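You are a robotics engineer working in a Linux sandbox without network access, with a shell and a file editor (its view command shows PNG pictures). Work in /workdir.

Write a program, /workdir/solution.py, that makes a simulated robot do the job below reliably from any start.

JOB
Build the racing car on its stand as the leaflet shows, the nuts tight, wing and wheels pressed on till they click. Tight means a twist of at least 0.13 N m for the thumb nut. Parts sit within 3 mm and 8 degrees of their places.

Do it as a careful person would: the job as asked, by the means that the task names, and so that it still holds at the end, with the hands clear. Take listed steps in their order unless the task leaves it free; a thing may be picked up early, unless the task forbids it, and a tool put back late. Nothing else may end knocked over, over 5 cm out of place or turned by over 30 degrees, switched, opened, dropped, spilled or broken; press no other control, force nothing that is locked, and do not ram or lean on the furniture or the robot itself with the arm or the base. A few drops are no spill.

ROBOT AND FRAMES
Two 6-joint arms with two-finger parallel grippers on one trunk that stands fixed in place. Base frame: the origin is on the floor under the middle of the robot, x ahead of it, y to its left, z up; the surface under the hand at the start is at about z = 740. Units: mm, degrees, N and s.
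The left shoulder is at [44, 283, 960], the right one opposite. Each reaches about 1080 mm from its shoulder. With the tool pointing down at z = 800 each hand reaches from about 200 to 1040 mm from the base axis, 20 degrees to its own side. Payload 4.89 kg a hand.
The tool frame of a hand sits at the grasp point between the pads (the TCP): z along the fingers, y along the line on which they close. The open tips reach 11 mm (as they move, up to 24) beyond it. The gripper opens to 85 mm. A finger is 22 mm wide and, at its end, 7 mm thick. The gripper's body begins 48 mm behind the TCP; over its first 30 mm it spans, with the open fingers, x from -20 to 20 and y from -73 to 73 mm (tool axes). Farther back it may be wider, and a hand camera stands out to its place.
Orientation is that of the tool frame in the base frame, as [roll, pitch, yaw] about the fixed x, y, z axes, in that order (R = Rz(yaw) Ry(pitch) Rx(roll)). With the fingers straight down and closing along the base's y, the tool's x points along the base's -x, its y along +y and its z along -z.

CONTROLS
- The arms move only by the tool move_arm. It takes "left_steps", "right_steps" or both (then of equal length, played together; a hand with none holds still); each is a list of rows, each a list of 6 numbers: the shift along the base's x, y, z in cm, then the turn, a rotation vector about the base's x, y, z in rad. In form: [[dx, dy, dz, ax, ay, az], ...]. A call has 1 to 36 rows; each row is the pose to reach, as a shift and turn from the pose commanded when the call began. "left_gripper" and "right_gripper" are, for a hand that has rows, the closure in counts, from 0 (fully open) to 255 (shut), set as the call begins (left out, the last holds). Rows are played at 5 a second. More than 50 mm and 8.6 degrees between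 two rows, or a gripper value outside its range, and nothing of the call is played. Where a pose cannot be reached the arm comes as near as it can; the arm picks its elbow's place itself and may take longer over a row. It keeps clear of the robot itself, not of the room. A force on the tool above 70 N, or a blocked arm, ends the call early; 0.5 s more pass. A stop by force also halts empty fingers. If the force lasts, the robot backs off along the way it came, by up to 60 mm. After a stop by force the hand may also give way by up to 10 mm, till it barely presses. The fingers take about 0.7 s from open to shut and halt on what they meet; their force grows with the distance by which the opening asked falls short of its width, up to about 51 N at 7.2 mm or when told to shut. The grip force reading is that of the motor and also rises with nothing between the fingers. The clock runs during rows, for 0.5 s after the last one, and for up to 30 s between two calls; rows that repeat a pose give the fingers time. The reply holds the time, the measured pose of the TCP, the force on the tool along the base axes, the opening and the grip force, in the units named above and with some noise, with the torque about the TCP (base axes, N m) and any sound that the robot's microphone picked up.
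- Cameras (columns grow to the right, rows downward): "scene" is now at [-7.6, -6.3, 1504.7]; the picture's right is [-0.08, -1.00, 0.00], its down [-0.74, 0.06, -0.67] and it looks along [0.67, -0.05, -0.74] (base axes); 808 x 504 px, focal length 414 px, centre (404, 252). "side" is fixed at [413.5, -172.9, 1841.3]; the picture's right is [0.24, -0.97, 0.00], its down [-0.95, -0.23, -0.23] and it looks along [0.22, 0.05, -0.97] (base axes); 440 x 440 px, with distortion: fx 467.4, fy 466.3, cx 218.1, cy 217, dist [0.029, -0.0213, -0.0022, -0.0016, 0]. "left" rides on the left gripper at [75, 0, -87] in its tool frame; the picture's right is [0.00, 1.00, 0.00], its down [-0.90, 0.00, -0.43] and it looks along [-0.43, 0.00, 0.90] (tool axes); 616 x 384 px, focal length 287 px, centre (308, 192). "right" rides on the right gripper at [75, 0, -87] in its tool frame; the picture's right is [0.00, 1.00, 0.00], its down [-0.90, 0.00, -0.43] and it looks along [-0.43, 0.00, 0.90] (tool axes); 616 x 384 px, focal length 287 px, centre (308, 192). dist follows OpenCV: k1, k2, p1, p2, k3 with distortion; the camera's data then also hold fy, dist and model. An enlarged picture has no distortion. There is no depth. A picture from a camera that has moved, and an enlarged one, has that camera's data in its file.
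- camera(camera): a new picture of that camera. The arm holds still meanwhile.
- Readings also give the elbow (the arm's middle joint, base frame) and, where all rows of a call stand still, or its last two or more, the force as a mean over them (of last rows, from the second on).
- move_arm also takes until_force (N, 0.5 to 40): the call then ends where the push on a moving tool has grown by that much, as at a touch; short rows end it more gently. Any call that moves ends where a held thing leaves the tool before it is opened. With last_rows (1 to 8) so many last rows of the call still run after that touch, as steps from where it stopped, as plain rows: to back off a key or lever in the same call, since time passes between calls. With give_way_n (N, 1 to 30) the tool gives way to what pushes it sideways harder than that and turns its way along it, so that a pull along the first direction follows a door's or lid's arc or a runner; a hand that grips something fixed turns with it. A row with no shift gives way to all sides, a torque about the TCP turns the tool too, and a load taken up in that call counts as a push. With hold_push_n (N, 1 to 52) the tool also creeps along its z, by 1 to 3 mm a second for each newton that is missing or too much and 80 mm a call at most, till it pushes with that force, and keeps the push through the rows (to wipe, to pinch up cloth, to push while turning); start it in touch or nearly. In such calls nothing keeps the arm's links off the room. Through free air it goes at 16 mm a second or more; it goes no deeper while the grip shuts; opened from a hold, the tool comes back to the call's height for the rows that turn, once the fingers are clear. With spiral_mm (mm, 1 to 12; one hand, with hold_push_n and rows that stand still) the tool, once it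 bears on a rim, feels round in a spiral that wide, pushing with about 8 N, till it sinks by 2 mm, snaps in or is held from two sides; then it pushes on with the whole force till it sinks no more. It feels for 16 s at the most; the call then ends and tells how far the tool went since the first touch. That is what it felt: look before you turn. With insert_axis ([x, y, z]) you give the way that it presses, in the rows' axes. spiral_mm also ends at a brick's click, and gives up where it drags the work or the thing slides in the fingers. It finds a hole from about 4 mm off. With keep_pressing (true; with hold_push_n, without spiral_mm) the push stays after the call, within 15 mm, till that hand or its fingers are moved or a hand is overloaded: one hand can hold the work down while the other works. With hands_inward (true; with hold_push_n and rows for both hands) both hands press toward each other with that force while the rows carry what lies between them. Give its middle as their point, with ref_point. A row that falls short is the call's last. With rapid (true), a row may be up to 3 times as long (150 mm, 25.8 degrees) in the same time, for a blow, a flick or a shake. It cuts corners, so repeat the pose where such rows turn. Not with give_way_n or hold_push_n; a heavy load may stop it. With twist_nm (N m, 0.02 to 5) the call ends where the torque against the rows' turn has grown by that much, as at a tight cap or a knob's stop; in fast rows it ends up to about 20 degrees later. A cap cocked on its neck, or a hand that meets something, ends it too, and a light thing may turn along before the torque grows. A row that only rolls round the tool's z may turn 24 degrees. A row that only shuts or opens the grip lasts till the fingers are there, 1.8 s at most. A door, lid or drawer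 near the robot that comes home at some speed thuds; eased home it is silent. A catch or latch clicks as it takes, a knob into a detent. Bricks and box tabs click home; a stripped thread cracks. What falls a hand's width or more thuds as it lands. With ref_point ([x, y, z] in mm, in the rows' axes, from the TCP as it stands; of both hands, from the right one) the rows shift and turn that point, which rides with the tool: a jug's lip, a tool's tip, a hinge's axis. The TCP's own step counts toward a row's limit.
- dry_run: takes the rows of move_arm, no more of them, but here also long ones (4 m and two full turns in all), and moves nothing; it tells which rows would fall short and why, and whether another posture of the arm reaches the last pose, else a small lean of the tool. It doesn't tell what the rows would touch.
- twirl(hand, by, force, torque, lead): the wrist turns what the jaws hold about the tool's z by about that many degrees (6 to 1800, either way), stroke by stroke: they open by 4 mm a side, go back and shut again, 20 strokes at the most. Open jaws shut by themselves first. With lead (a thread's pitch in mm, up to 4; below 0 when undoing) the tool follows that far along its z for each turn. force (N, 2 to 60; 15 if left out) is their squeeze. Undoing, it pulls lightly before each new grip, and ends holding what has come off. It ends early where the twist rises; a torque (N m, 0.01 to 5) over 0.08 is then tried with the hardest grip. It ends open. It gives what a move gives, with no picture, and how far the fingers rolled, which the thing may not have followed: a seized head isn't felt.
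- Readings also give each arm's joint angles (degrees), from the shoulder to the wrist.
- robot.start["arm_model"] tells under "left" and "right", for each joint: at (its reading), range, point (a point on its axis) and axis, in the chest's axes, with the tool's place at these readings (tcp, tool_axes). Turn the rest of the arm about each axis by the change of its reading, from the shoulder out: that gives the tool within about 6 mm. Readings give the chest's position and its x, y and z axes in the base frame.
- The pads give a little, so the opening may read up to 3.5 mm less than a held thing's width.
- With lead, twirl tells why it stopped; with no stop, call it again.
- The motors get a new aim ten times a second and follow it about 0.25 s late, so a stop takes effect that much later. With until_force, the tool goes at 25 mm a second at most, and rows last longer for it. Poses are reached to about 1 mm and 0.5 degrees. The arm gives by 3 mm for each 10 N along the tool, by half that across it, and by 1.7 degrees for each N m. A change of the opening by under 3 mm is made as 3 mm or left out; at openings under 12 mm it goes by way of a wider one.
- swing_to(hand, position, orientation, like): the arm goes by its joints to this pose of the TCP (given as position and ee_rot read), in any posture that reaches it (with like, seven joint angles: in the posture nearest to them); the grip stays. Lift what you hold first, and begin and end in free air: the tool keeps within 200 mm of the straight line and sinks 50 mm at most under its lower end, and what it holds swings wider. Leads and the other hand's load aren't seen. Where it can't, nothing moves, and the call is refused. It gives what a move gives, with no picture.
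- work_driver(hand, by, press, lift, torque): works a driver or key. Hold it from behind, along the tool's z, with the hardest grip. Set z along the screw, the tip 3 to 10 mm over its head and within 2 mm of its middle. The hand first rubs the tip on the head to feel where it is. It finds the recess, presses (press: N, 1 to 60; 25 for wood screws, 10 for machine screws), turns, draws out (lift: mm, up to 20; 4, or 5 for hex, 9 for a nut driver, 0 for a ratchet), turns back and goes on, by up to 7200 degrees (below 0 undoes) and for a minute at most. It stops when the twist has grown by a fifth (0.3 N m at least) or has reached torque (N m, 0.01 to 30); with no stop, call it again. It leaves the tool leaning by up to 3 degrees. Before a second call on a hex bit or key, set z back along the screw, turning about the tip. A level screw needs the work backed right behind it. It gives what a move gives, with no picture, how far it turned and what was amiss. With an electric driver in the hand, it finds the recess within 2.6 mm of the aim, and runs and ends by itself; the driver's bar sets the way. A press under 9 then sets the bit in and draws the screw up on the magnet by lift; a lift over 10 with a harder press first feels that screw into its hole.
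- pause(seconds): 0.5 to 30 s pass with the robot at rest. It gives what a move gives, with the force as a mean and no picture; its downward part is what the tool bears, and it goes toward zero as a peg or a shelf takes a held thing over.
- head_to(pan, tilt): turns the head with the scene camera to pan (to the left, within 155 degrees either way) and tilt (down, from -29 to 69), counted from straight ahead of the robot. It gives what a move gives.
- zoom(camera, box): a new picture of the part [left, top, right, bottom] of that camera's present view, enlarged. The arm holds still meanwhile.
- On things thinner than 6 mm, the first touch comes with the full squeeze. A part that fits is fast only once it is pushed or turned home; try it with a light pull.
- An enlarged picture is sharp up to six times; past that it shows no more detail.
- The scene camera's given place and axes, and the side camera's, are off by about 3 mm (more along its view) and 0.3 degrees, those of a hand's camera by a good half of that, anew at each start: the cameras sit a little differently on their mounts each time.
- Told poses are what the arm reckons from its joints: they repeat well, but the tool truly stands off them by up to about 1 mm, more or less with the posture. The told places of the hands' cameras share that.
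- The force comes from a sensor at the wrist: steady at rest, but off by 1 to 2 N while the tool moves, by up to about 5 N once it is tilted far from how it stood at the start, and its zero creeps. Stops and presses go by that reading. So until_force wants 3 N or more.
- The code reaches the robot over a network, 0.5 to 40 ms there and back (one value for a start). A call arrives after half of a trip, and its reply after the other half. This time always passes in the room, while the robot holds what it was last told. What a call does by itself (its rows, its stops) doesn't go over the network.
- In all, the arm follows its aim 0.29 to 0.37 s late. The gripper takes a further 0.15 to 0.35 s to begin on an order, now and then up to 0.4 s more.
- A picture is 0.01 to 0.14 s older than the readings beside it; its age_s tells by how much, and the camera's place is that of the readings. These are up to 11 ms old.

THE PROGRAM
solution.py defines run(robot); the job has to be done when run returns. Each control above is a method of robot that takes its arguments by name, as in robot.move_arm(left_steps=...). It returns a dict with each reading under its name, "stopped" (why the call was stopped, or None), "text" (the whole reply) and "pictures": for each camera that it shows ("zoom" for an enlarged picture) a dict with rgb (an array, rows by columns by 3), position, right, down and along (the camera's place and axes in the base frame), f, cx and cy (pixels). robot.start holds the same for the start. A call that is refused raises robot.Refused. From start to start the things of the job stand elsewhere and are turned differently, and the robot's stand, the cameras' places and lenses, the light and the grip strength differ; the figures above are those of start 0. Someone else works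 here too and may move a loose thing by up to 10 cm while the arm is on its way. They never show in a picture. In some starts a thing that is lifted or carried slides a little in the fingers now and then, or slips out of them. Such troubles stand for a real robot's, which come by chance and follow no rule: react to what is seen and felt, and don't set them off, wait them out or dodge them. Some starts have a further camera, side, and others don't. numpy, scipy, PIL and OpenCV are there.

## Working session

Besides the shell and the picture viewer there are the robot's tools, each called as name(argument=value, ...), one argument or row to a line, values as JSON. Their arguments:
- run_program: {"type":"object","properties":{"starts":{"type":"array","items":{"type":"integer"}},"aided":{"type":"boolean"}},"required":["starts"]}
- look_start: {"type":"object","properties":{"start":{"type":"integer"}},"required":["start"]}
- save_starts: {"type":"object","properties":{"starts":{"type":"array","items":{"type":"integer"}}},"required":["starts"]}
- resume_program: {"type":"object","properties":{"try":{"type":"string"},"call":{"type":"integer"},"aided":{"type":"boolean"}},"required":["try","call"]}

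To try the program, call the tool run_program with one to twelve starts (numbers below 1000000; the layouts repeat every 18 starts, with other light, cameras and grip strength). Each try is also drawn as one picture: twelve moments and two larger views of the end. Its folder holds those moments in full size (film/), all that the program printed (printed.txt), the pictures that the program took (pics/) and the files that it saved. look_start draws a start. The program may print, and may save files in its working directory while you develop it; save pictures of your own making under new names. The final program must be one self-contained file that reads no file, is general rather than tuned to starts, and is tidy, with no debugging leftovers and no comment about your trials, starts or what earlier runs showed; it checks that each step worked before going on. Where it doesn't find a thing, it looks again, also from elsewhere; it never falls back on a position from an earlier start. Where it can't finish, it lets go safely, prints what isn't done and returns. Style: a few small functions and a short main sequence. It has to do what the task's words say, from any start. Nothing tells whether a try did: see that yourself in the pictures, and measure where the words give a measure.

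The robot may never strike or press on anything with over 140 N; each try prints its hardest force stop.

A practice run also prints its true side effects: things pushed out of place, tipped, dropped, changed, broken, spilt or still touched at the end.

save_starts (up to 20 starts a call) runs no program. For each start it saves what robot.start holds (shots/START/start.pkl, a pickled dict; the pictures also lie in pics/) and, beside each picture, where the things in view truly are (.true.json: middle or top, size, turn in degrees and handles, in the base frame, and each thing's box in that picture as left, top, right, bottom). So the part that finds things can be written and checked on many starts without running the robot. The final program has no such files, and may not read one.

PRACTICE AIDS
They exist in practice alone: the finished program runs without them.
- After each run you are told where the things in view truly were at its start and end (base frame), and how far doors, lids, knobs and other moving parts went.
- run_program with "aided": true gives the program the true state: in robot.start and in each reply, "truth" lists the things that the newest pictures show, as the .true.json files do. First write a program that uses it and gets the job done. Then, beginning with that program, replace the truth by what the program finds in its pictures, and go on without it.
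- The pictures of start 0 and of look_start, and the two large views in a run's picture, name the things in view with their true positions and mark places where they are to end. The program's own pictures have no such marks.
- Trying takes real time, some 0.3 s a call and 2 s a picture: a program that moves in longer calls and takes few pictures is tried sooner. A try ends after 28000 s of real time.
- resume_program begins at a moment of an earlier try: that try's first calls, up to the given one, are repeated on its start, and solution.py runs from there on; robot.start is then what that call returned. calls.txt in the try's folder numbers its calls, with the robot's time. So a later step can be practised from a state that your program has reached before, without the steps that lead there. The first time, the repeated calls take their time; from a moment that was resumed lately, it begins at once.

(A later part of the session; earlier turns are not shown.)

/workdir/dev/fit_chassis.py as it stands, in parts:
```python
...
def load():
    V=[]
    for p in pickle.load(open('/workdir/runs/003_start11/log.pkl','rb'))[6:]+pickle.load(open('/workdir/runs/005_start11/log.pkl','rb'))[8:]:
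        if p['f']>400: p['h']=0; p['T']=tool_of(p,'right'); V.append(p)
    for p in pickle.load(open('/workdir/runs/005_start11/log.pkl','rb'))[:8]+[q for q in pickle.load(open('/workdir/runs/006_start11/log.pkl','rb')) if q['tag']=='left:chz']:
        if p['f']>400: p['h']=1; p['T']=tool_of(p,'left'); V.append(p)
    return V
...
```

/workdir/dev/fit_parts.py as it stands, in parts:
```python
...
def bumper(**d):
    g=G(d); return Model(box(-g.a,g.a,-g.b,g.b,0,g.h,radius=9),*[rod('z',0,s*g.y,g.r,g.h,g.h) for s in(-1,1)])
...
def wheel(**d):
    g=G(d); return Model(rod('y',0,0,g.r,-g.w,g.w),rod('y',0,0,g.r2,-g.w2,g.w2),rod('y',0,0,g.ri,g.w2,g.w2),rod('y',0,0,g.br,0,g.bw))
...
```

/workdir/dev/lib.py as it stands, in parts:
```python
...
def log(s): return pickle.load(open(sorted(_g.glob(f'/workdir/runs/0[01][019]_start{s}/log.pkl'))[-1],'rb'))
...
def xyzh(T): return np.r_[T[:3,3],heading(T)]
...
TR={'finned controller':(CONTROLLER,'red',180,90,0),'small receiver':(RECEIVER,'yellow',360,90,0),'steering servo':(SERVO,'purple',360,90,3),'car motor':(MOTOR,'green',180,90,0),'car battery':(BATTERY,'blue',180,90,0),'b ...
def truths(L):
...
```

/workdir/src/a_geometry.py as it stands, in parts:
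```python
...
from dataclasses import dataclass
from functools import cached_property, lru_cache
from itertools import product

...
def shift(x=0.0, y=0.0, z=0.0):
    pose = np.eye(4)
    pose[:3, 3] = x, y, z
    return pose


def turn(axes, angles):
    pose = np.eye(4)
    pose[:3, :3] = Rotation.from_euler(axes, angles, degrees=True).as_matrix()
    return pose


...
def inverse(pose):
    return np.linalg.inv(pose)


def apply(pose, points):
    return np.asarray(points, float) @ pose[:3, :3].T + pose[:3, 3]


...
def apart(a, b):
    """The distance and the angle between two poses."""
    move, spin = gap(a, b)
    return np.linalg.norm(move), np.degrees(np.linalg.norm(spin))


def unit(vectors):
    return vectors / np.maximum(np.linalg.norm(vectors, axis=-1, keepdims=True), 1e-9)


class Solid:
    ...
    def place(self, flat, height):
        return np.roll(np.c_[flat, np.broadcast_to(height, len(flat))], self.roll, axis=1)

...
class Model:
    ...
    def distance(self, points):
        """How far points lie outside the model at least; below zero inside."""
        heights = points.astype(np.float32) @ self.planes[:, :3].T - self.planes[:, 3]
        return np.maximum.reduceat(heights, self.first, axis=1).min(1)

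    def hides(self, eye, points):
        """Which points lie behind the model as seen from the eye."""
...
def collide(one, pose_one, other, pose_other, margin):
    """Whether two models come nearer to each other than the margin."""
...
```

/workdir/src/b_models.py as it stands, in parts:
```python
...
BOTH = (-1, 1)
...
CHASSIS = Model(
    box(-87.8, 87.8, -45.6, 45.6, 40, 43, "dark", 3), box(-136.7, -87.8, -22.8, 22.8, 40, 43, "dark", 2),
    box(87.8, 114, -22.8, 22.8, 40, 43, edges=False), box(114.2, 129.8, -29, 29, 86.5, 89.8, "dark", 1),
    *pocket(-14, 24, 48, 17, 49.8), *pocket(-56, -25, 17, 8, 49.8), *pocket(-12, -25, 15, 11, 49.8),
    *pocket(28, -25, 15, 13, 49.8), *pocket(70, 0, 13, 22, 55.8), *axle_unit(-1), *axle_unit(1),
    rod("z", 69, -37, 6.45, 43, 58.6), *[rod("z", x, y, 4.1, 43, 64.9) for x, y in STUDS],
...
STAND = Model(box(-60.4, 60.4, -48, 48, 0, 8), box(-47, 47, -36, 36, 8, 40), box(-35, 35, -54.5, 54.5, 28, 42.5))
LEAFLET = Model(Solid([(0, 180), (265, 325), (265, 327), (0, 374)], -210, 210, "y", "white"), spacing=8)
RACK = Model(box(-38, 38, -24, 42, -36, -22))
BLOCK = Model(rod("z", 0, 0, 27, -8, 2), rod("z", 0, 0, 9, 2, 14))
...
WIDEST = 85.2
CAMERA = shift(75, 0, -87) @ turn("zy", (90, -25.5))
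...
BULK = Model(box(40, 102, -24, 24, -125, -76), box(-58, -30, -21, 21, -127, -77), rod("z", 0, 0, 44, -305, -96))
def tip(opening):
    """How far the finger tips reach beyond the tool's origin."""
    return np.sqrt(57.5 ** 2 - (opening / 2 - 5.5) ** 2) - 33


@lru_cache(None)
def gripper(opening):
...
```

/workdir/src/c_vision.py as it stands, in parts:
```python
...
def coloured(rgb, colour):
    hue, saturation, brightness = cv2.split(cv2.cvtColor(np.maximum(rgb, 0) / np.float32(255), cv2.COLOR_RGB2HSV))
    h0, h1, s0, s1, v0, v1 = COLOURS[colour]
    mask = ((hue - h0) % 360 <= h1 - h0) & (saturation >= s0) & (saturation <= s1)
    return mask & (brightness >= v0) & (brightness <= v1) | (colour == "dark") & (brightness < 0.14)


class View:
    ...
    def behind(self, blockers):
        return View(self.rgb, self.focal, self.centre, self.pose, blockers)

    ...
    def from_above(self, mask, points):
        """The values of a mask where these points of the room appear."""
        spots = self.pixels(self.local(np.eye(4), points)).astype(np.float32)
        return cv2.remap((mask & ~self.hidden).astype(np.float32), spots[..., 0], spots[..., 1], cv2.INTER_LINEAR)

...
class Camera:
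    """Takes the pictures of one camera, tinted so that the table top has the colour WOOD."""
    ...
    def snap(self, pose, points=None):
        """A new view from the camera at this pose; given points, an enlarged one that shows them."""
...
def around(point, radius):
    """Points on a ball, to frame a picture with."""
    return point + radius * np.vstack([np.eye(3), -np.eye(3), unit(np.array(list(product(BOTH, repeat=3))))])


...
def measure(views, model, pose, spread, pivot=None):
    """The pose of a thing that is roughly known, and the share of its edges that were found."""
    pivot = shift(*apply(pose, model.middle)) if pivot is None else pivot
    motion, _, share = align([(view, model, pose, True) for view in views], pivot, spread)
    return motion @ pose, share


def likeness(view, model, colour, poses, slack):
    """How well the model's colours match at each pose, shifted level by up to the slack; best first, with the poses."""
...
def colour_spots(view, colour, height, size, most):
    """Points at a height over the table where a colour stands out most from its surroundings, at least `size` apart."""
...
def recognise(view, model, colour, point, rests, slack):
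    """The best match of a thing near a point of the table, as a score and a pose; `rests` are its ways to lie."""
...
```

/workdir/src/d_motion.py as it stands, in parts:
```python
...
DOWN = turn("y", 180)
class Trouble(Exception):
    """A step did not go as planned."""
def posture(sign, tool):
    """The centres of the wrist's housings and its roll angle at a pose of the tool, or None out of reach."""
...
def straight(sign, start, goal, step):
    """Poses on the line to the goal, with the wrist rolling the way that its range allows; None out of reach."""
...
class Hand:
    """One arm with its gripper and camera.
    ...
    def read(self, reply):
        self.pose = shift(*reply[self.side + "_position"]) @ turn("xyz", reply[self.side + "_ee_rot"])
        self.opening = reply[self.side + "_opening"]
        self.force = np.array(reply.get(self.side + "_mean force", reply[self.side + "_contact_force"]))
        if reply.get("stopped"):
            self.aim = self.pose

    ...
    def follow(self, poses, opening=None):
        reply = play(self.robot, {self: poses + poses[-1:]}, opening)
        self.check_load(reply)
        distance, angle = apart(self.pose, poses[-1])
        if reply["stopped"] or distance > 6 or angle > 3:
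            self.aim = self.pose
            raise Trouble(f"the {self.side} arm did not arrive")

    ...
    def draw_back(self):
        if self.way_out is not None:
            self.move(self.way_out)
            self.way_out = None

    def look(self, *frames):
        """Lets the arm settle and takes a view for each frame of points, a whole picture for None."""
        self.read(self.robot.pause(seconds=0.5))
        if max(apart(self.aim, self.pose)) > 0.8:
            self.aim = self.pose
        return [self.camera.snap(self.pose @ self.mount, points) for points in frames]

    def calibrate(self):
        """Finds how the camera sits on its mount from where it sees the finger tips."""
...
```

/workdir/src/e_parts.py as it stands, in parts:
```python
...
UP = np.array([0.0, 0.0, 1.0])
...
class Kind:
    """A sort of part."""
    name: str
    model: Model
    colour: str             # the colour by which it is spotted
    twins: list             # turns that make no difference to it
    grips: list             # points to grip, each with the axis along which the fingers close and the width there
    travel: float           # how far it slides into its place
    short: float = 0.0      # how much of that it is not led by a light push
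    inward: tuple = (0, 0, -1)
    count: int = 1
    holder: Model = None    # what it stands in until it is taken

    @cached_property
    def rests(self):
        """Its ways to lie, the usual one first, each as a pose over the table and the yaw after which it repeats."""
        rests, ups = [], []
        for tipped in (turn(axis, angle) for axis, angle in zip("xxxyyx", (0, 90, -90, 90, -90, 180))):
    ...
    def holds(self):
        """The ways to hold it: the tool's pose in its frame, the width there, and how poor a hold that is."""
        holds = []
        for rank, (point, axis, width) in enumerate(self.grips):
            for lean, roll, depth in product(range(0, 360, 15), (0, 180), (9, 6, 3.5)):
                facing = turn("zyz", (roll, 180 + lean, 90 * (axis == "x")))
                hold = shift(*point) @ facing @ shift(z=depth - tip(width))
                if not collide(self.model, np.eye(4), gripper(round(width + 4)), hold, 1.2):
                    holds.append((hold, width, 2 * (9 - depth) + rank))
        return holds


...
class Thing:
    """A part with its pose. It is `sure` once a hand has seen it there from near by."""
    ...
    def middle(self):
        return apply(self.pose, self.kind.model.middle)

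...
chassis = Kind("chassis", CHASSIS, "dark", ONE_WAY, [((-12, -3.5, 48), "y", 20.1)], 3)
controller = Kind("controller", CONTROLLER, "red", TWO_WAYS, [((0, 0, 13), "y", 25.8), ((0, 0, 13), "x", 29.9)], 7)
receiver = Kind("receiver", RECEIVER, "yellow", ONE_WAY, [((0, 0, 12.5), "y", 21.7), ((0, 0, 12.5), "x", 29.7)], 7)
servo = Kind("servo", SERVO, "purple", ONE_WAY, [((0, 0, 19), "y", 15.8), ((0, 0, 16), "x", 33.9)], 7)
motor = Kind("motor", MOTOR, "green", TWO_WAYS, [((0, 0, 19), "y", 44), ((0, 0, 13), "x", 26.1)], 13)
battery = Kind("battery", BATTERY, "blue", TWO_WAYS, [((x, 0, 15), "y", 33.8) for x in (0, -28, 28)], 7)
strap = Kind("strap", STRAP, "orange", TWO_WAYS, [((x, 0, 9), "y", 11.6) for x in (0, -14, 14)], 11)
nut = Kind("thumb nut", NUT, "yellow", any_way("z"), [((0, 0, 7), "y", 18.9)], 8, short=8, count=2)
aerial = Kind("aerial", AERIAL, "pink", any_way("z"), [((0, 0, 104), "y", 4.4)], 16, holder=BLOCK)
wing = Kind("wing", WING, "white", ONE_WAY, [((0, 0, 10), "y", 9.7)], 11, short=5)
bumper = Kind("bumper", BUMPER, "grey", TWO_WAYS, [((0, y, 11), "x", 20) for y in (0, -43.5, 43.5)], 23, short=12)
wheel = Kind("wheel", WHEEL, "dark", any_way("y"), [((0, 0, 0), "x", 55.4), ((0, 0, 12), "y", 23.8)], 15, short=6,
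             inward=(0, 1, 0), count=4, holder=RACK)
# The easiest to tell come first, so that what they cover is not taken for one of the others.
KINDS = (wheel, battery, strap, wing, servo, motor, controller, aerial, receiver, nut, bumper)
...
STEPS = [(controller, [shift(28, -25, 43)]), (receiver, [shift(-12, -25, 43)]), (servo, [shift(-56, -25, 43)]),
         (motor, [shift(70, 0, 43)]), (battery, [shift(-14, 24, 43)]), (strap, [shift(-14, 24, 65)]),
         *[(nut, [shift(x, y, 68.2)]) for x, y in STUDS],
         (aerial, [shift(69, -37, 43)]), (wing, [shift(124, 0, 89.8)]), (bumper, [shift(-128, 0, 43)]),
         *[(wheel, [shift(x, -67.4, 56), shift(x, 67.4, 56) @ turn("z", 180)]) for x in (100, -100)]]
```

```bash
cd /workdir && python3 - <<'E'
p='src/e_parts.py'; s=open(p).read()
s=s.replace("(0, 180), (9, 6, 3.5)):","(0, 180), (9, 6, 3.5, 1, -1.5)):")
s=s.replace("""                if not collide(self.model, np.eye(4), gripper(round(width + 4)), hold, 1.2):""","""                covers = depth + 6 * abs(np.sin(np.radians(2 * lean))) >= 3.5
                if covers and not collide(self.model, np.eye(4), gripper(round(width + 4)), hold, 1.2):""")
s=s.replace('((0, 0, 19), "y", 44)','((0, 0, 21.5), "y", 44)').replace('''[((0, 0, 0), "x", 55.4), ((0, 0, 12), "y", 23.8)], 15, short=6,
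             inward=(0, 1, 0), count=4, holder=RACK)''','''[((0, 0, 0), "x", 55.4)], 15, short=6, inward=(0, 1, 0), count=4,
             holder=RACK)''')
open(p,'w').write(s)
E
cat > src/f_bench.py <<'E'


# ---------------------------------------------------------------- the bench and the ways over it

class Bench:
    """All that is known of the work place."""

    def __init__(self, robot):
        self.robot, self.head = robot, Camera(robot, "scene")
        self.hands = Hand(robot, "left"), Hand(robot, "right")
        self.eye = None                     # the pose of the head's camera
        self.car = self.stand = None        # the chassis, and its pose when it is in its place
        self.fixtures = []                  # models and poses of what stays where it is
        self.loose, self.refuted = [], []   # parts on the table; sightings that were wrong
        self.fitted = []                    # kinds and seats of the parts on the car

    def other(self, hand):
        return self.hands[hand is self.hands[0]]

    def shapes(self, without=None):
        """The models and poses of everything but the hands, what they hold, and one thing."""
        held = [without, *(hand.load for hand in self.hands)]
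        things = [thing for thing in (self.car, *self.loose) if thing and thing not in held]
        return (self.fixtures + [(thing.kind.model, thing.pose) for thing in things]
                + [shape for thing in self.loose for shape in thing.holder()]
                + [(kind.model, self.car.pose @ seat) for kind, seat in self.fitted])

    def blockers(self, without=None):
        """What may hide a thing from a camera."""
        shapes = [shape for shape in self.shapes(without) if shape[0] not in (RACK, BLOCK)]
        return shapes + [shape for hand in self.hands for shape in hand.shapes()]

    def obstacles(self, hand, without=None):
        """What a hand must keep clear of. The other hand counts if it is at work; otherwise it makes room."""
        other = self.other(hand)
        busy = other.load or other.way_out is not None
        return self.shapes(without) + ([*other.shapes(), (BULK, other.pose)] if busy else [])

    def missing(self, kind):
        known = [thing.kind for thing in (*self.loose, *(hand.load for hand in self.hands)) if thing]
        return kind.count - (known + [fitted for fitted, _ in self.fitted]).count(kind)


def free(hand, tool, opening, obstacles, margin, carried=None):
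    """Whether a hand can be at a pose; `carried` is the model of its load and the tool's pose in that model's frame."""
    joints = posture(hand.sign, tool)
    moving = [(gripper(round(opening)), tool), (BULK, tool)]
    if joints is None or joints[0][:, 2].min() < TABLE + 75:
        return False
    if min(apply(pose, model.corners)[:, 2].min() for model, pose in moving) < TABLE + 1.5:
        return False
    if carried:
        moving.append((carried[0], tool @ inverse(carried[1])))
    for model, pose in obstacles:
        if any(collide(*shape, model, pose, margin) for shape in moving):
            return False
        if model.reach > 55 and model.distance(apply(inverse(pose), joints[0])).min() < 62:
            return False
    return True


def free_line(hand, start, goal, opening, obstacles, margin, carried=None):
    poses = straight(hand.sign, start, goal, 10 + 2 * margin)
    return poses is not None and all(free(hand, pose, opening, obstacles, margin, carried) for pose in poses)


def strain(hand, tool):
    """How awkward a pose is for an arm; upright, near and with the wrist in mid range is easiest."""
    joints = posture(hand.sign, tool) if tool[2, 2] < -0.45 else None
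    if joints is None:
        return np.inf
    stretch = np.linalg.norm(joints[0][2] - (60, 420 * hand.sign, 960))
    return np.degrees(np.arccos(min(-tool[2, 2], 1))) + 0.03 * abs(joints[1]) + 0.03 * stretch


def route(bench, hand, goal, opening):
    """Poses that lead up, across and down to the goal, clear of everything."""
    carried = (hand.load.kind.model, hand.hold) if hand.load else None
    obstacles, width = bench.obstacles(hand), hand.opening if hand.load else opening

    def raised(tool, height):
        shapes = [(gripper(0), tool), (BULK, tool), *([(carried[0], tool @ inverse(carried[1]))] if carried else [])]
        return shift(z=max(0, TABLE + height - min(apply(pose, model.corners)[:, 2].min() for model, pose in shapes))) @ tool

    detours = [], [shift(520, 150 * hand.sign, TABLE + 330) @ DOWN]
    for detour, height in product(detours, (70, 105, 140, 180, 230, 300)):
        corners = [hand.aim, raised(hand.aim, height), *detour, raised(goal, height), goal]
        legs = list(zip(corners, corners[1:], [1, *[12] * (len(detour) + 1), 1]))
        legs = [leg for leg in legs if max(apart(*leg[:2])) > 0.01]
        if all(free_line(hand, start, end, width, obstacles, margin, carried) for start, end, margin in legs):
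            return [pose for start, end, _ in legs for pose in straight(hand.sign, start, end, 45) + [end]] or [goal]
    raise Trouble(f"the {hand.side} arm finds no free way")


def park(bench, hand):
    """Takes an idle hand out of the other's way and out of the head's view."""
    home = shift(400, 520 * hand.sign, TABLE + 360) @ DOWN
    if not hand.load and hand.way_out is None and apart(hand.aim, home)[0] > 20:
        hand.follow(route(bench, hand, home, hand.opening))


def travel(bench, hand, goal, opening=None):
    park(bench, bench.other(hand))
    hand.draw_back()
    hand.follow(route(bench, hand, goal, max(hand.opening, opening or 0)), opening)


@dataclass
class Grasp:
    """A way to take a thing and to put it down again."""
    hand: Hand
    hold: np.ndarray        # the tool's pose in the thing's frame
    width: float
    tool: np.ndarray        # the tool's pose as it grips
    way_out: np.ndarray     # its pose before and after that
    goal: np.ndarray        # the thing's pose at the end


def way_out(hand, tool, opening, obstacles, carried=None):
    """A free pose that lies a straight move away from a pose among things, or None."""
    level = unit(tool[:3, 2] * (-1, -1, 0))
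    for way in (UP, -tool[:3, 2], level + 0.12 * UP)[:1 if tool[2, 2] < -0.99 else 3]:
        goal = shift(*55 * way) @ tool
        if free_line(hand, tool, goal, opening, obstacles, 1.5, carried):
            return goal
    return None


def outward(kind, pose, distance):
    """The pose of a part that stands this far out of its place."""
    return pose @ shift(*-distance * np.array(kind.inward))


def arrival(hand, kind, hold, width, goal, obstacles, seated):
    """The goal, turned as suits the arm, if a part so held can be brought there and let go; otherwise None."""
    for pose in sorted((goal @ twin for twin in kind.twins), key=lambda pose: strain(hand, pose @ hold)):
        end, hover = pose @ hold, shift(z=30) @ pose @ hold
        if strain(hand, end) == np.inf or seated and kind is nut and end[2, 2] > -0.999:
            break
        if seated:
            end, hover = (outward(kind, pose, distance) @ hold for distance in (kind.short, kind.travel + 12))
        if (free(hand, end, width + 5, obstacles, 1.5) and way_out(hand, end, width + 5, obstacles) is not None
                and free_line(hand, hover, shift(z=30) @ hover, width, obstacles, 2, (kind.model, hold))):
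            return pose
    return None


def plan_grasp(bench, thing, goals, hands, seated=False):
    """The easiest grasp with which a thing gets to the first of the goals that can be had, or None."""
    kind, options = thing.kind, []
    for hand, (index, (hold, _, poorness)), twin in product(hands, enumerate(kind.holds), kind.twins):
        tool = thing.pose @ twin @ hold
        options.append((poorness + strain(hand, tool), hand, index, tool))
    options = sorted((option for option in options if option[0] < np.inf), key=lambda option: option[0])
    obstacles = {hand: bench.obstacles(hand, thing) for hand in hands}
    # A part that stands in a holder, or the chassis on its stand, touches it and still lifts off freely.
    bearers = [STAND] if kind is chassis else [kind.holder]

    @cache
    def ending(hand, index, number):
        return arrival(hand, kind, *kind.holds[index][:2], goals[number], obstacles[hand], seated)

    @cache
    def exit_pose(rank):
        _, hand, index, tool = options[rank]
        hold, width, _ = kind.holds[index]
        others = [shape for shape in obstacles[hand] if shape[0] not in bearers]
        if free(hand, tool, width + 10, obstacles[hand], 2) and free(hand, tool, width, [], 0):
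            return way_out(hand, tool, width + 10, others, (kind.model, hold))
        return None

    for number, rank in product(range(len(goals)), range(len(options))):
        _, hand, index, tool = options[rank]
        if ending(hand, index, number) is not None and exit_pose(rank) is not None:
            return Grasp(hand, *kind.holds[index][:2], tool, exit_pose(rank), ending(hand, index, number))
    return None


def viewpoint(bench, thing):
    """The hand and the pose of its tool from which a thing shows best."""
    model, options = thing.kind.model, []
    points, shapes = apply(thing.pose, model.points[::len(model.points) // 40 + 1]), bench.shapes(thing)
    hands = [hand for hand in bench.hands if not hand.load and hand.way_out is None]
    for yaw, lean in product(range(0, 360, 30), (10, -5, -20, -35)):
        tool = turn("yz", (lean, yaw)) @ DOWN
        eye = thing.middle - (tool @ CAMERA)[:3, 2] * (190 + model.reach)
        tool = shift(*eye - (tool @ CAMERA)[:3, 3]) @ tool
        hidden = np.any([shape.hides(apply(inverse(pose), eye), apply(inverse(pose), points)) for shape, pose in shapes
                         if shape not in (RACK, BLOCK)], axis=0)
        options += [(strain(hand, tool) + 150 * hidden.mean() + 0.05 * apart(hand.aim, tool)[1], hand, tool)
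                    for hand in hands]
    for cost, hand, tool in sorted(options, key=lambda option: option[0]):
        if cost < np.inf and free_line(hand, tool, shift(z=40) @ tool, WIDEST, bench.obstacles(hand), 15):
            return hand, tool
    raise Trouble(f"no hand can get a look at the {thing.kind.name}")
E
cat > src/g_finding.py <<'E'


# ---------------------------------------------------------------- finding things

def find_car(bench):
    """Finds the chassis with the head's camera, sets both hands' cameras up over it and measures it."""
    for hand in bench.hands:
        park(bench, hand)
    told = bench.head.first
    bench.eye = shift(*told["position"])
    bench.eye[:3, :3] = Rotation.from_matrix(np.c_[told["right"], told["down"], told["along"]]).as_matrix()
    scene = bench.head.snap(bench.eye)
    rests = [(np.eye(4), 360)]
    sightings = [recognise(scene, CHASSIS, "dark", (x, y, TABLE), rests, 50)
                 for x, y, _ in colour_spots(scene, "dark", 50, 90, 10)]
    for _, seed in sorted(sightings, key=lambda sighting: -sighting[0])[:3]:
        poses = [pose for hand in bench.hands if (pose := meet_car(bench, hand, seed)) is not None]
        if len(poses) == 2:
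            break
    else:
        raise Trouble("the chassis was not found")
    bench.stand, bench.car = poses[1], Thing(chassis, poses[1], True)
    seen = measure([scene], CHASSIS, bench.stand, (5, 5, 0, 0, 0, 0.3))[0]
    bench.eye = scene.pose = bench.stand @ inverse(seen) @ bench.eye
    leaflet = likeness(scene.behind([(CHASSIS, bench.stand)]), LEAFLET, "white", [bench.stand], 150)[0][1]
    leaflet = bench.stand @ shift(y=(inverse(bench.stand) @ leaflet)[1, 3])
    bench.fixtures = [(STAND, bench.stand), (LEAFLET, measure([scene], LEAFLET, leaflet, (0, 15, 0, 0, 0, 0))[0])]


def meet_car(bench, hand, seed):
    """The pose of the chassis as a hand sees it near the seed, or None."""
    travel(bench, hand, shift(*seed[:2, 3] - (20, 0), TABLE + 220) @ DOWN, WIDEST)
    view, = hand.look(None)
    hand.calibrate()
    view, = hand.look(None)
    view = view.behind(hand.shapes())
    score, pose = recognise(view, CHASSIS, "dark", seed[:3, 3], [(np.eye(4), 360)], 50)
    pose = measure([view], CHASSIS, pose, (2, 2, 1, 0, 0, 1))[0]
    return pose if score > 0.45 else None


def head_views(bench):
    """Enlarged views from the head of all the table round the stand."""
    for hand in bench.hands:
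        park(bench, hand)
    tiles = [[(x + dx, y + dy, 20) for dx in (-190, 190) for dy in (-250, 250)]
             for x in (-160, 140) for y in (-190, 190)]
    return [bench.head.snap(bench.eye, apply(bench.stand, tile)) for tile in tiles]


def overlap(one, other):
    return collide(one.kind.model, one.pose, other.kind.model, other.pose, -2) or apart(one.pose, other.pose)[0] < 8


def spot(bench, views, kind, rests):
    """Adds the best sightings of a kind to the loose things, as far as some are missing."""
    sightings, blockers = [], bench.blockers()
    height, size = apply(rests[0][0], kind.model.middle)[2], int(np.clip(kind.model.reach, 24, 45))
    for view in (view.behind(blockers) for view in views):
        sightings += [recognise(view, kind.model, kind.colour, (x, y, TABLE), rests, 0.5 * kind.model.reach + 6)
                      for x, y, _ in colour_spots(view, kind.colour, height, size, kind.count + 4)]
    for score, pose in sorted(sightings, key=lambda sighting: -sighting[0]):
        thing = Thing(kind, pose)
        rivals = bench.loose + [wrong for wrong in bench.refuted if wrong.kind is kind]
        near = np.abs(thing.middle - bench.stand[:3, 3]).max() < 520
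        clash = any(overlap(thing, rival) for rival in rivals) or any(
            collide(kind.model, pose, *fixture, -6) for fixture in bench.fixtures if fixture[0] in (STAND, LEAFLET))
        if score > (0.3 if kind is aerial else 0.4) and near and not clash and bench.missing(kind) > 0:
            bench.loose.append(thing)


def confirm(bench, hand, thing, rests):
    """Measures a loose thing from where the hand is, or forgets it if it is not there."""
    kind = thing.kind
    view, = hand.look(around(thing.middle, kind.model.reach + 35))
    view = view.behind(bench.blockers(thing))
    score, pose = recognise(view, kind.model, kind.colour, (*thing.middle[:2], TABLE), rests, 30)
    if score > (0.35 if kind is aerial else 0.5):
        thing.pose, thing.sure = pose, True
    else:
        bench.loose.remove(thing)
        if not thing.sure:
            bench.refuted.append(thing)
    return thing in bench.loose


def inspect(bench, rests):
    """Has a hand look at each loose thing that has only been seen from afar."""
    while doubtful := [thing for thing in bench.loose if not thing.sure]:
        thing = max(doubtful, key=lambda thing: (thing.kind is aerial, -thing.middle[1]))
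        hand, tool = viewpoint(bench, thing)
        travel(bench, hand, tool, WIDEST)
        confirm(bench, hand, thing, rests(thing.kind))


def take_stock(bench, views, tipped=False):
    """Looks for all that is missing in these views; returns whether everything is accounted for."""
    def rests(kind):
        return kind.rests if tipped else kind.rests[:1]

    for _ in range(3):
        for kind in KINDS:
            if bench.missing(kind):
                spot(bench, views, kind, rests(kind))
        refuted = len(bench.refuted)
        inspect(bench, rests)
        if len(bench.refuted) == refuted:
            break
    return not any(map(bench.missing, KINDS))


def sweep(bench):
    """Whole views from the hands, one after the other, that take in the table round the stand."""
    for (x, y, yaw), side in product(((-30, 170, -90), (-260, 80, 0), (60, 300, 0), (-200, 300, 0)), BOTH):
        hand = bench.hands[side < 0]
        tool = shift(*bench.stand[:2, 3] + (x, y * side), TABLE + 200) @ turn("z", yaw * side) @ DOWN
        if not hand.load and free(hand, tool, WIDEST, bench.obstacles(hand), 15):
            travel(bench, hand, tool, WIDEST)
            yield hand.look(None)


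def search(bench, kind):
    """Looks from one place after another until none of this kind is missing."""
    bench.refuted.clear()
    for views in chain([head_views(bench)], sweep(bench)):
        take_stock(bench, views, tipped=True)
        if not bench.missing(kind):
            return
    raise Trouble(f"a {kind.name} cannot be found")


def sight_car(bench, hand, *frames):
    """Measures the chassis anew, and how the hand holds its load; returns the views."""
    views = [view.behind(bench.blockers()) for view in hand.look(*frames)]
    if hand.load is not bench.car:
        bench.car.pose = measure(views, CHASSIS, bench.car.pose, (3, 1, 0.7, 0.1, 0.1, 0.8))[0]
    if hand.load:
        pivot = hand.pose @ shift(z=tip(hand.width) - 5)
        pose = hand.pose @ inverse(hand.hold)
        hand.hold = inverse(measure(views, hand.load.kind.model, pose, (1.5, 0.5, 1, 0.5, 2, 0.5), pivot)[0]) @ hand.pose
    return views


def free_spots(bench, kind):
    """Poses in which a thing can be left on bare table, the handiest first."""
    view = bench.head.snap(bench.eye).behind(bench.blockers())
    wood = view.from_above(coloured(view.rgb, "wood"), TABLE_GRID) > 0.5
    # The table's front face looks like more table top.
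    wood = cv2.medianBlur(np.uint8(wood & np.roll(wood, 12, axis=1)), 5)
    room = 3 * cv2.distanceTransform(wood, cv2.DIST_L2, 5)
    shapes, margin = bench.shapes() + [(CHASSIS, bench.stand)], 20 if kind is chassis else 32
    places = sorted(product(range(-380, 40, 20), range(-320, 321, 20)), key=lambda p: np.hypot(p[0] + 150, 0.8 * p[1]))
    for (x, y), yaw in product(places, (0, 90, -90, 45, -45, 180, 135, -135)):
        pose = shift(*bench.stand[:2, 3] + (x, y), TABLE) @ turn("z", yaw) @ kind.rests[bool(kind.holder)][0]
        cells = np.int32((apply(pose, kind.model.points)[:, :2] - TABLE_GRID[0, 0, :2]) / 3)
        cells = np.clip(cells, 0, np.array(room.shape[::-1]) - 1)
        if room[cells[:, 1], cells[:, 0]].min() > margin - 8:
            if not any(collide(kind.model, pose, *shape, margin) for shape in shapes):
                yield pose
E
sed -i 's/from functools import cached_property, lru_cache/from functools import cache, cached_property/; s/from itertools import product/from itertools import chain, islice, product/' src/a_geometry.py; sed -i 's/@lru_cache(None)/@cache/' src/b_models.py
cd dev && cat > t_plan.py <<'E'
from lib import *
class R:
    start=pickle.load(open('../shots/0/start.pkl','rb'))
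K=dict(zip(TR,(controller,receiver,servo,motor,battery,strap,nut,aerial,wing,bumper,wheel)))
cal=pickle.load(open('cal2.pkl','rb'))
def bench_of(s):
    b=Bench(R); L=log(s); C=cal[s,'left'][0]; C=shift(round((C[0,3]-17)/50)*50+17,round((C[1,3]-10)/50)*50+10,740)
    v=b.head.view(L[0],np.eye(4)); t=L[0]; v.pose=shift(*t['position']); v.pose[:3,:3]=np.c_[t['right'],t['down'],t['along']]
    lf=likeness(v,LEAFLET,'white',[C],150)[0][1]
    b.stand=C; b.car=Thing(chassis,C,True); b.fixtures=[(STAND,C),(LEAFLET,C@shift(y=lf[1,3]-C[1,3]))]
    b.loose=[Thing(K[n],P,True) for n,P in truths(L)]
    return b
if __name__=='__main__':
  for s in map(int,sys.argv[1:]):
    b=bench_of(s); out=[]; t0=time.time()
    for kind,seats in STEPS:
        for seat in seats:
            hands=b.hands if kind is not wheel else [b.hands[int(seat[1,3]<0)]]
            T=[t for t in b.loose if t.kind is kind]; G=[(t,plan_grasp(b,t,[b.car.pose@seat],hands,True)) for t in T]
            ok=[(strain(g.hand,g.tool),i) for i,(t,g) in enumerate(G) if g]
            if ok:
                t,g=G[min(ok)[1]]; lean=lambda T:round(np.degrees(np.arccos(min(1,-T[2,2]))))
                a,c=lean(g.tool),lean(g.goal@g.hold)
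                if a or c: out.append(f'{kind.name}:{g.hand.side[0]}{a}/{c}')
            elif T:
                t=T[0]; g=plan_grasp(b,t,[shift(b.stand[0,3]-240,b.stand[1,3]-20,740)@turn('z',y)@kind.rests[bool(kind.holder)][0] for y in(0,90,180,-90)],b.hands)
                out.append(f'**{kind.name}:'+(f'move{g.hand.side[0]}{round(np.degrees(np.arccos(min(1,-g.tool[2,2]))))}' if g else 'BURIED'))
            else: continue
            b.loose.remove(t); b.fixtures+=t.holder(); b.fitted.append((kind,seat))
    print(s,b.stand[:2,3],' '.join(out),round(time.time()-t0),flush=True)
E
export OMP_NUM_THREADS=1; (python3 t_plan.py 0 1 2 3 4 5 6 7 8 > /tmp/p1 2>&1 & python3 t_plan.py 9 10 11 12 13 14 15 16 17 > /tmp/p2 2>&1; wait); cat /tmp/p1 /tmp/p2
```

```text
0 [717. -90.] **thumb nut:mover15 **thumb nut:BURIED **bumper:mover0 wheel:r0/45 wheel:l0/45 7
1 [617.  10.] controller:r30/30 **receiver:movel60 **strap:BURIED **thumb nut:BURIED **bumper:mover0 wheel:r0/45 wheel:l0/45 9
2 [617. -40.] **controller:mover60 **receiver:BURIED **motor:movel30 **bumper:BURIED wheel:r0/45 wheel:l0/45 18
3 [617. -40.] **bumper:mover0 wheel:r0/45 wheel:l0/45 3
4 [767.  60.] **receiver:BURIED **thumb nut:mover0 aerial:r15/15 **wing:BURIED **bumper:movel0 wheel:r15/15 wheel:l0/45 wheel:r21/15 6
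5 [667.  10.] **thumb nut:mover30 **bumper:BURIED wheel:r0/45 wheel:l0/45 10
6 [767. -40.] **motor:BURIED **thumb nut:BURIED **thumb nut:mover15 wing:r15/15 **bumper:mover0 wheel:r0/45 wheel:l0/45 12
7 [667. -90.] **controller:movel30 **bumper:mover15 wheel:r0/45 wheel:l0/45 5
8 [617. 110.] **receiver:movel0 **thumb nut:mover15 **bumper:mover0 wheel:r0/45 wheel:l0/45 4
9 [717.  10.] motor:r15/15 wing:r15/15 **bumper:mover0 wheel:r0/45 wheel:l0/45 5
10 [667. -40.] **controller:BURIED servo:r30/30 **bumper:mover15 wheel:r0/45 wheel:l0/45 9
11 [717. -90.] **controller:mover0 **strap:BURIED **thumb nut:BURIED **bumper:mover0 wheel:r0/45 wheel:l0/45 6
12 [767.  60.] **receiver:BURIED aerial:r15/15 **wing:mover15 **bumper:mover0 wheel:r0/45 wheel:l0/45 4
13 [667.  60.] **controller:movel45 **bumper:mover0 wheel:r0/45 wheel:l0/45 6
14 [717. -40.] **thumb nut:mover15 **wing:mover15 **bumper:movel0 wheel:r0/45 wheel:l0/45 wheel:r21/15 5
15 [617. -40.] controller:l30/30 **receiver:movel60 **bumper:BURIED wheel:r0/45 wheel:l0/45 11
16 [617.  60.] **thumb nut:mover15 **bumper:mover0 wheel:r0/45 wheel:l0/45 4
17 [667. -90.] **receiver:BURIED **thumb nut:BURIED **thumb nut:BURIED wing:r15/15 **bumper:mover0 wheel:r0/45 wheel:l0/45 9
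```

```bash
cd /workdir/dev && cat > t2.py <<'E'
from t_plan import *
import lib
def why(hand,tool,w,obs,m,carried=None):
    j=posture(hand.sign,tool)
    if j is None: return 'ik'
    mv=[('grip',gripper(round(w)),tool),('bulk',BULK,tool)]+([('load',carried[0],tool@inverse(carried[1]))] if carried else [])
    nm={id(v):k for k,v in vars(lib).items() if isinstance(v,Model)}; r=[]
    if j[0][:,2].min()<815: r.append('lowwrist')
    for n,M,P in mv:
        if n!='load' and apply(P,M.corners)[:,2].min()<741.5: r.append(n+'-table')
        for O,Q in obs:
            if collide(M,P,O,Q,m):
                pts=apply(inverse(Q)@P,M.points); d=O.distance(pts); p2=O.points; d2=M.distance(apply(inverse(P)@Q,p2))
                r.append((n,nm.get(id(O)),*(np.round([*pts[d.argmin()],d.min()],1).tolist() if d.min()<d2.min() else np.round([*p2[d2.argmin()],d2.min()],1).tolist())))
    for O,Q in obs:
        if O.reach>55 and O.distance(apply(inverse(Q),j[0])).min()<62: r.append(('arm',nm.get(id(O))))
    return r
if __name__=='__main__':
    b=bench_of(3); h=b.hands[1]; b.fitted=[(k,s[0]) for k,s in STEPS[:10]]; b.loose=[]
    for hold,w,c in bumper.holds:
        if hold[2,2]<-.999 and hold[1,3]<0: print(c,why(h,outward(bumper,b.car.pose@shift(-128,0,43),12)@hold,w+5,b.shapes(),1.5))
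    seat=b.car.pose@STEPS[-2][1][0]
    for hold,w,c in wheel.holds:
        if c==0 and hold[2,2]<-.6 and hold[1,0]<0: print(hold[:3,2],why(h,outward(wheel,seat,6)@hold,w+5,b.shapes(),1.5),why(h,outward(wheel,seat,0)@hold,w+5,b.shapes(),1.5))
    for s,k in((11,strap),(6,motor),(5,bumper),(15,bumper),(4,wing),(12,receiver)):
        b=bench_of(s); t=[t for t in b.loose if t.kind is k][0]; print(s,k.name,xyzh(inverse(b.stand)@t.pose),xyzh(inverse(b.stand)@b.fixtures[1][1]))
        h=b.hands[int(t.pose[1,3]<b.stand[1,3])]; n=0
        R=[(strain(h,t.pose@hold)+c,why(h,t.pose@hold,w+10,b.shapes(t),2)) for hold,w,c in k.holds if strain(h,t.pose@hold)<999]
        for r in sorted(R,key=lambda r:(len(r[1]),r[0]))[:3]: print('   ',round(r[0]),r[1])
E
python3 t2.py
```

```text
0 [('grip', 'CHASSIS', -102.0, 7.5, 63.3, -4.1)]
6 [('grip', 'CHASSIS', -111.8, -1.2, 87.4, -3.7)]
11.0 [('grip', 'CHASSIS', -111.8, -1.2, 87.4, -3.7)]
0 [('grip', 'CHASSIS', -102.0, 7.5, 63.3, -4.1)]
6 [('grip', 'CHASSIS', -111.8, -1.2, 87.4, -3.7)]
11.0 [('grip', 'CHASSIS', -111.8, -1.2, 87.4, -3.7)]
1 [('grip', 'CHASSIS', -103.1, -51.0, 63.3, -3.3)]
7 [('grip', 'CHASSIS', -105.7, -46.7, 66.6, -0.3)]
12.0 [('grip', 'CHASSIS', -108.0, -49.7, 62.8, 1.1)]
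1 [('grip', 'CHASSIS', -103.1, -51.0, 63.3, -3.3)]
7 [('grip', 'CHASSIS', -105.7, -46.7, 66.6, -0.3)]
12.0 [('grip', 'CHASSIS', -108.0, -49.7, 62.8, 1.1)]
[ 0.  0. -1.] [('grip', 'WING', 6.1, -55.0, 20.1, 1.4), ('bulk', 'AERIAL', 1.8, -1.8, 120.0, 1.4)] [('grip', 'WING', 6.1, -55.0, 20.1, -4.6), ('bulk', 'AERIAL', 2.5, 0.0, 120.0, 0.0)]
[-0.   -0.26 -0.97] [('grip', 'AERIAL', 0.0, -1.9, 107.5, -10.8), ('grip', 'WING', 12.1, -55.0, 20.1, -13.2), ('bulk', 'AERIAL', 0.0, 2.5, 120.0, -6.4)] [('grip', 'AERIAL', 0.7, -1.8, 107.5, -12.3), ('grip', 'WING', 19.3, -52.0, 20.1, -16.1), ('bulk', 'AERIAL', 0.0, 2.5, 120.0, -4.8)]
[-0.   -0.5  -0.87] [('grip', 'CHASSIS', 123.3, -24.6, 100.0, 0.7), ('grip', 'AERIAL', -0.7, 1.8, 79.5, -16.8), ('grip', 'WING', 18.2, -52.0, 6.0, -15.4), ('bulk', 'AERIAL', 0.0, 2.5, 120.0, -5.1)] [('grip', 'CHASSIS', 124.0, -24.8, 100.0, -2.1), ('grip', 'AERIAL', -1.3, 1.3, 72.5, -14.7), ('grip', 'WING', 15.0, -41.5, 4.0, -13.5), ('bulk', 'AERIAL', 0.0, 2.5, 120.0, -2.1)]
[-0.   -0.71 -0.71] [('grip', 'CHASSIS', 126.6, -21.3, 100.0, -9.7), ('grip', 'AERIAL', -1.3, 1.3, 58.5, -11.5), ('grip', 'WING', 15.0, -34.5, 4.0, -16.2), ('bulk', 'CHASSIS', 111.8, 29.7, 87.4, -7.1), ('bulk', 'WING', -17.0, 30.3, 4.0, -11.4)] [('grip', 'CHASSIS', 126.6, -21.3, 100.0, -8.2), ('grip', 'AERIAL', -1.8, 0.7, 51.5, -9.1), ('grip', 'WING', 15.0, -30.3, 4.0, -16.2), ('bulk', 'CHASSIS', 114.8, 28.9, 89.8, -4.0), ('bulk', 'WING', -17.0, 37.5, 4.0, -10.6)]
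[ 0.    0.71 -0.71] [] []
[ 0.    0.5  -0.87] [] []
[ 0.    0.26 -0.97] [] []
11 strap [260. 268.   0.  -2.] [0.   5.86 0.   0.  ]
    54 [('grip', 'LEAFLET', 251.5, 198.4, 98.0, -11.6)]
    55 [('grip', 'LEAFLET', 239.3, 202.0, 91.9, -7.9)]
    57 [('grip', 'LEAFLET', 260.7, 195.5, 102.3, -14.5)]
6 motor [  0.  75.   0. 132.] [ 0.   30.15  0.    0.  ]
    48 [('grip', 'STAND', -23.5, 49.6, 38.0, -4.5)]
    50 [('grip', 'STAND', 19.5, 50.2, 34.1, -4.3)]
    52 [('grip', 'STAND', -23.5, 49.6, 38.0, -4.5)]
5 bumper [-62.  70.   0. -87.] [ 0. -0.  0.  0.]
    17 [('grip', 'CHASSIS', -103.0, 35.1, 65.0, -16.3)]
    21 [('grip', 'CHASSIS', -103.0, 35.1, 65.0, -16.3)]
    23 [('grip', 'CHASSIS', -103.0, 35.1, 65.0, -16.3)]
15 bumper [ -60.   95.    0. -102.] [  0.   -27.31   0.     0.  ]
    21 []
    26 []
    26 []
4 wing [131.02 -91.48   0.    -5.  ] [ 0.  -0.3  0.   0. ]
    54 [('grip', 'CHASSIS', 106.8, -53.8, 66.6, -5.2)]
    58 [('grip', 'CHASSIS', 106.8, -53.8, 66.6, -5.2)]
    73 [('grip', 'CHASSIS', 100.6, -55.4, 66.6, -16.0)]
12 receiver [135. -67.   0. -42.] [0.   5.85 0.   0.  ]
    40 [('grip', 'CHASSIS', 100.6, -55.4, 66.6, -16.9)]
    44 [('grip', 'CHASSIS', 100.6, -55.4, 66.6, -16.9)]
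    46 [('grip', 'CHASSIS', 100.6, -55.4, 66.6, -16.9)]
```

```bash
cd /workdir && python3 - <<'E'
p='src/e_parts.py'; s=open(p).read()
a=s.index('        holds = []\n'); b=s.index('        return holds')
s=s[:a]+'''        holds = []
        for rank, (point, axis, width) in enumerate(self.grips):
            for lean, roll, aside, depth in product(range(0, 360, 15), (0, 180), (0, -7, 7), (9, 6, 3.5, 1, -1.5)):
                facing = turn("zyz", (roll, 180 + lean, 90 * (axis == "x")))
                hold = shift(*point) @ facing @ shift(aside, 0, depth - tip(width))
                covers = depth + (6 - abs(aside) / 2) * abs(np.sin(np.radians(2 * lean))) >= 3.5
                if covers and not collide(self.model, np.eye(4), gripper(round(width + 4)), hold, 1.2):
                    holds.append((hold, width, 2 * (9 - depth) + 2 * abs(aside) + rank))
'''+s[b:]
s=s.replace('''    short: float = 0.0      # how much of that it is not led by a light push
''','''    short: float = 0.0      # how much of that may be left after a light push
    snaps: bool = False     # whether it is pressed home from there before it is let go
''')
s=s.replace('[((x, 0, 9), "y", 11.6) for x in (0, -14, 14)]','[((x, 0, 11.5), "y", 11.6) for x in (0, -12, 12)]')
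s=s.replace('[((0, 0, 10), "y", 9.7)], 11, short=5)','[((0, 0, 12.5), "y", 9.7)], 11, short=5, snaps=True)')
s=s.replace('[((0, y, 11), "x", 20) for y in (0, -43.5, 43.5)], 23, short=12)','[((0, y, 12), "x", 20) for y in (0, -36.5, 36.5)], 23, short=13)')
s=s.replace('''15, short=6, inward=(0, 1, 0), count=4,
             holder=RACK)''','''15, short=6, snaps=True,
             inward=(0, 1, 0), count=4, holder=RACK)''')
s=s.replace('''[((0, 0, 21.5), "y", 44), ((0, 0, 13), "x", 26.1)], 13)''','''
             [((0, 0, 21.5), "y", 44), *[((0, y, 13), "x", 26.1) for y in (0, -8, 8)]], 13)''').replace("TWO_WAYS, \n","TWO_WAYS,\n")
open(p,'w').write(s)
p='src/f_bench.py'; s=open(p).read()
s=s.replace('''        if strain(hand, end) == np.inf or seated and kind is nut and end[2, 2] > -0.999:
            break
        if seated:
            end, hover = (outward(kind, pose, distance) @ hold for distance in (kind.short, kind.travel + 12))
''','''        if strain(hand, end) == np.inf or seated and kind is nut and np.abs(hold[:2, 2:]).max() > 0.01:
            break
        if seated:
            end = outward(kind, pose, 0 if kind.snaps else kind.short) @ hold
            hover = outward(kind, pose, kind.travel + 12) @ hold
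''')
a=s.index('    for number, rank in product(range(len(goals))'); b=s.index('def viewpoint')
s=s[:a]+'''    for number in range(len(goals)):
        best, least = None, np.inf
        for rank, (cost, hand, index, tool) in enumerate(options):
            hold, width, _ = kind.holds[index]
            goal = ending(hand, index, number) if cost + 20 < least else None
            if goal is not None and cost + strain(hand, goal @ hold) < least and exit_pose(rank) is not None:
                best, least = Grasp(hand, hold, width, tool, exit_pose(rank), goal), cost + strain(hand, goal @ hold)
        if best:
            return best
    return None


'''+s[b:]
s=s.replace("free(hand, tool, width + 10, obstacles[hand], 2)","free(hand, tool, width + 8, obstacles[hand], 2)").replace("way_out(hand, tool, width + 10, others","way_out(hand, tool, width + 8, others")
open(p,'w').write(s)
E
cd dev; sed -i 's/shift(b.stand\[0,3\]-240,b.stand\[1,3\]-20,740)/shift(b.stand[0,3]-dx,b.stand[1,3]-20,740)/; s/for y in(0,90,180,-90)\]/for y in(0,90,180,-90) for dx in(240,300)]/' t_plan.py
export OMP_NUM_THREADS=1; (python3 t_plan.py 0 1 2 3 4 5 6 7 8 > /tmp/p1 2>&1 & python3 t_plan.py 9 10 11 12 13 14 15 16 17 > /tmp/p2 2>&1; wait); cat /tmp/p1 /tmp/p2
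```

```text
0 [717. -90.] **thumb nut:mover15 **thumb nut:BURIED **bumper:mover0 23
1 [617.  10.] controller:r30/30 **receiver:movel60 **strap:BURIED **thumb nut:BURIED **bumper:mover0 44
2 [617. -40.] **controller:mover60 **receiver:BURIED **motor:movel15 **bumper:BURIED 76
3 [617. -40.] **bumper:mover0 7
4 [767.  60.] **receiver:BURIED **thumb nut:mover0 aerial:r15/15 **wing:BURIED **bumper:movel0 wheel:r15/15 wheel:r21/15 26
5 [667.  10.] **thumb nut:mover30 **bumper:BURIED 46
6 [767. -40.] **motor:movel15 **thumb nut:BURIED **thumb nut:mover15 wing:r15/15 **bumper:mover0 29
7 [667. -90.] **bumper:mover15 10
8 [617. 110.] **receiver:movel0 **thumb nut:movel15 **bumper:mover0 11
9 [717.  10.] motor:r15/15 wing:r15/15 **bumper:mover0 12
10 [667. -40.] **controller:BURIED servo:r30/30 **bumper:mover0 33
11 [717. -90.] **controller:mover0 strap:l45/45 **thumb nut:BURIED **bumper:mover0 20
12 [767.  60.] **receiver:BURIED aerial:r15/15 **wing:mover15 **bumper:mover0 wheel:r0/45 19
13 [667.  60.] **controller:mover45 **bumper:mover0 15
14 [717. -40.] **thumb nut:mover15 **bumper:movel0 wheel:r15/0 15
15 [617. -40.] controller:r30/30 **receiver:movel60 **bumper:movel30 18
16 [617.  60.] **thumb nut:mover0 **bumper:mover0 9
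17 [667. -90.] **receiver:movel60 **thumb nut:mover60 **thumb nut:mover15 wing:r15/15 **bumper:mover0 20
```

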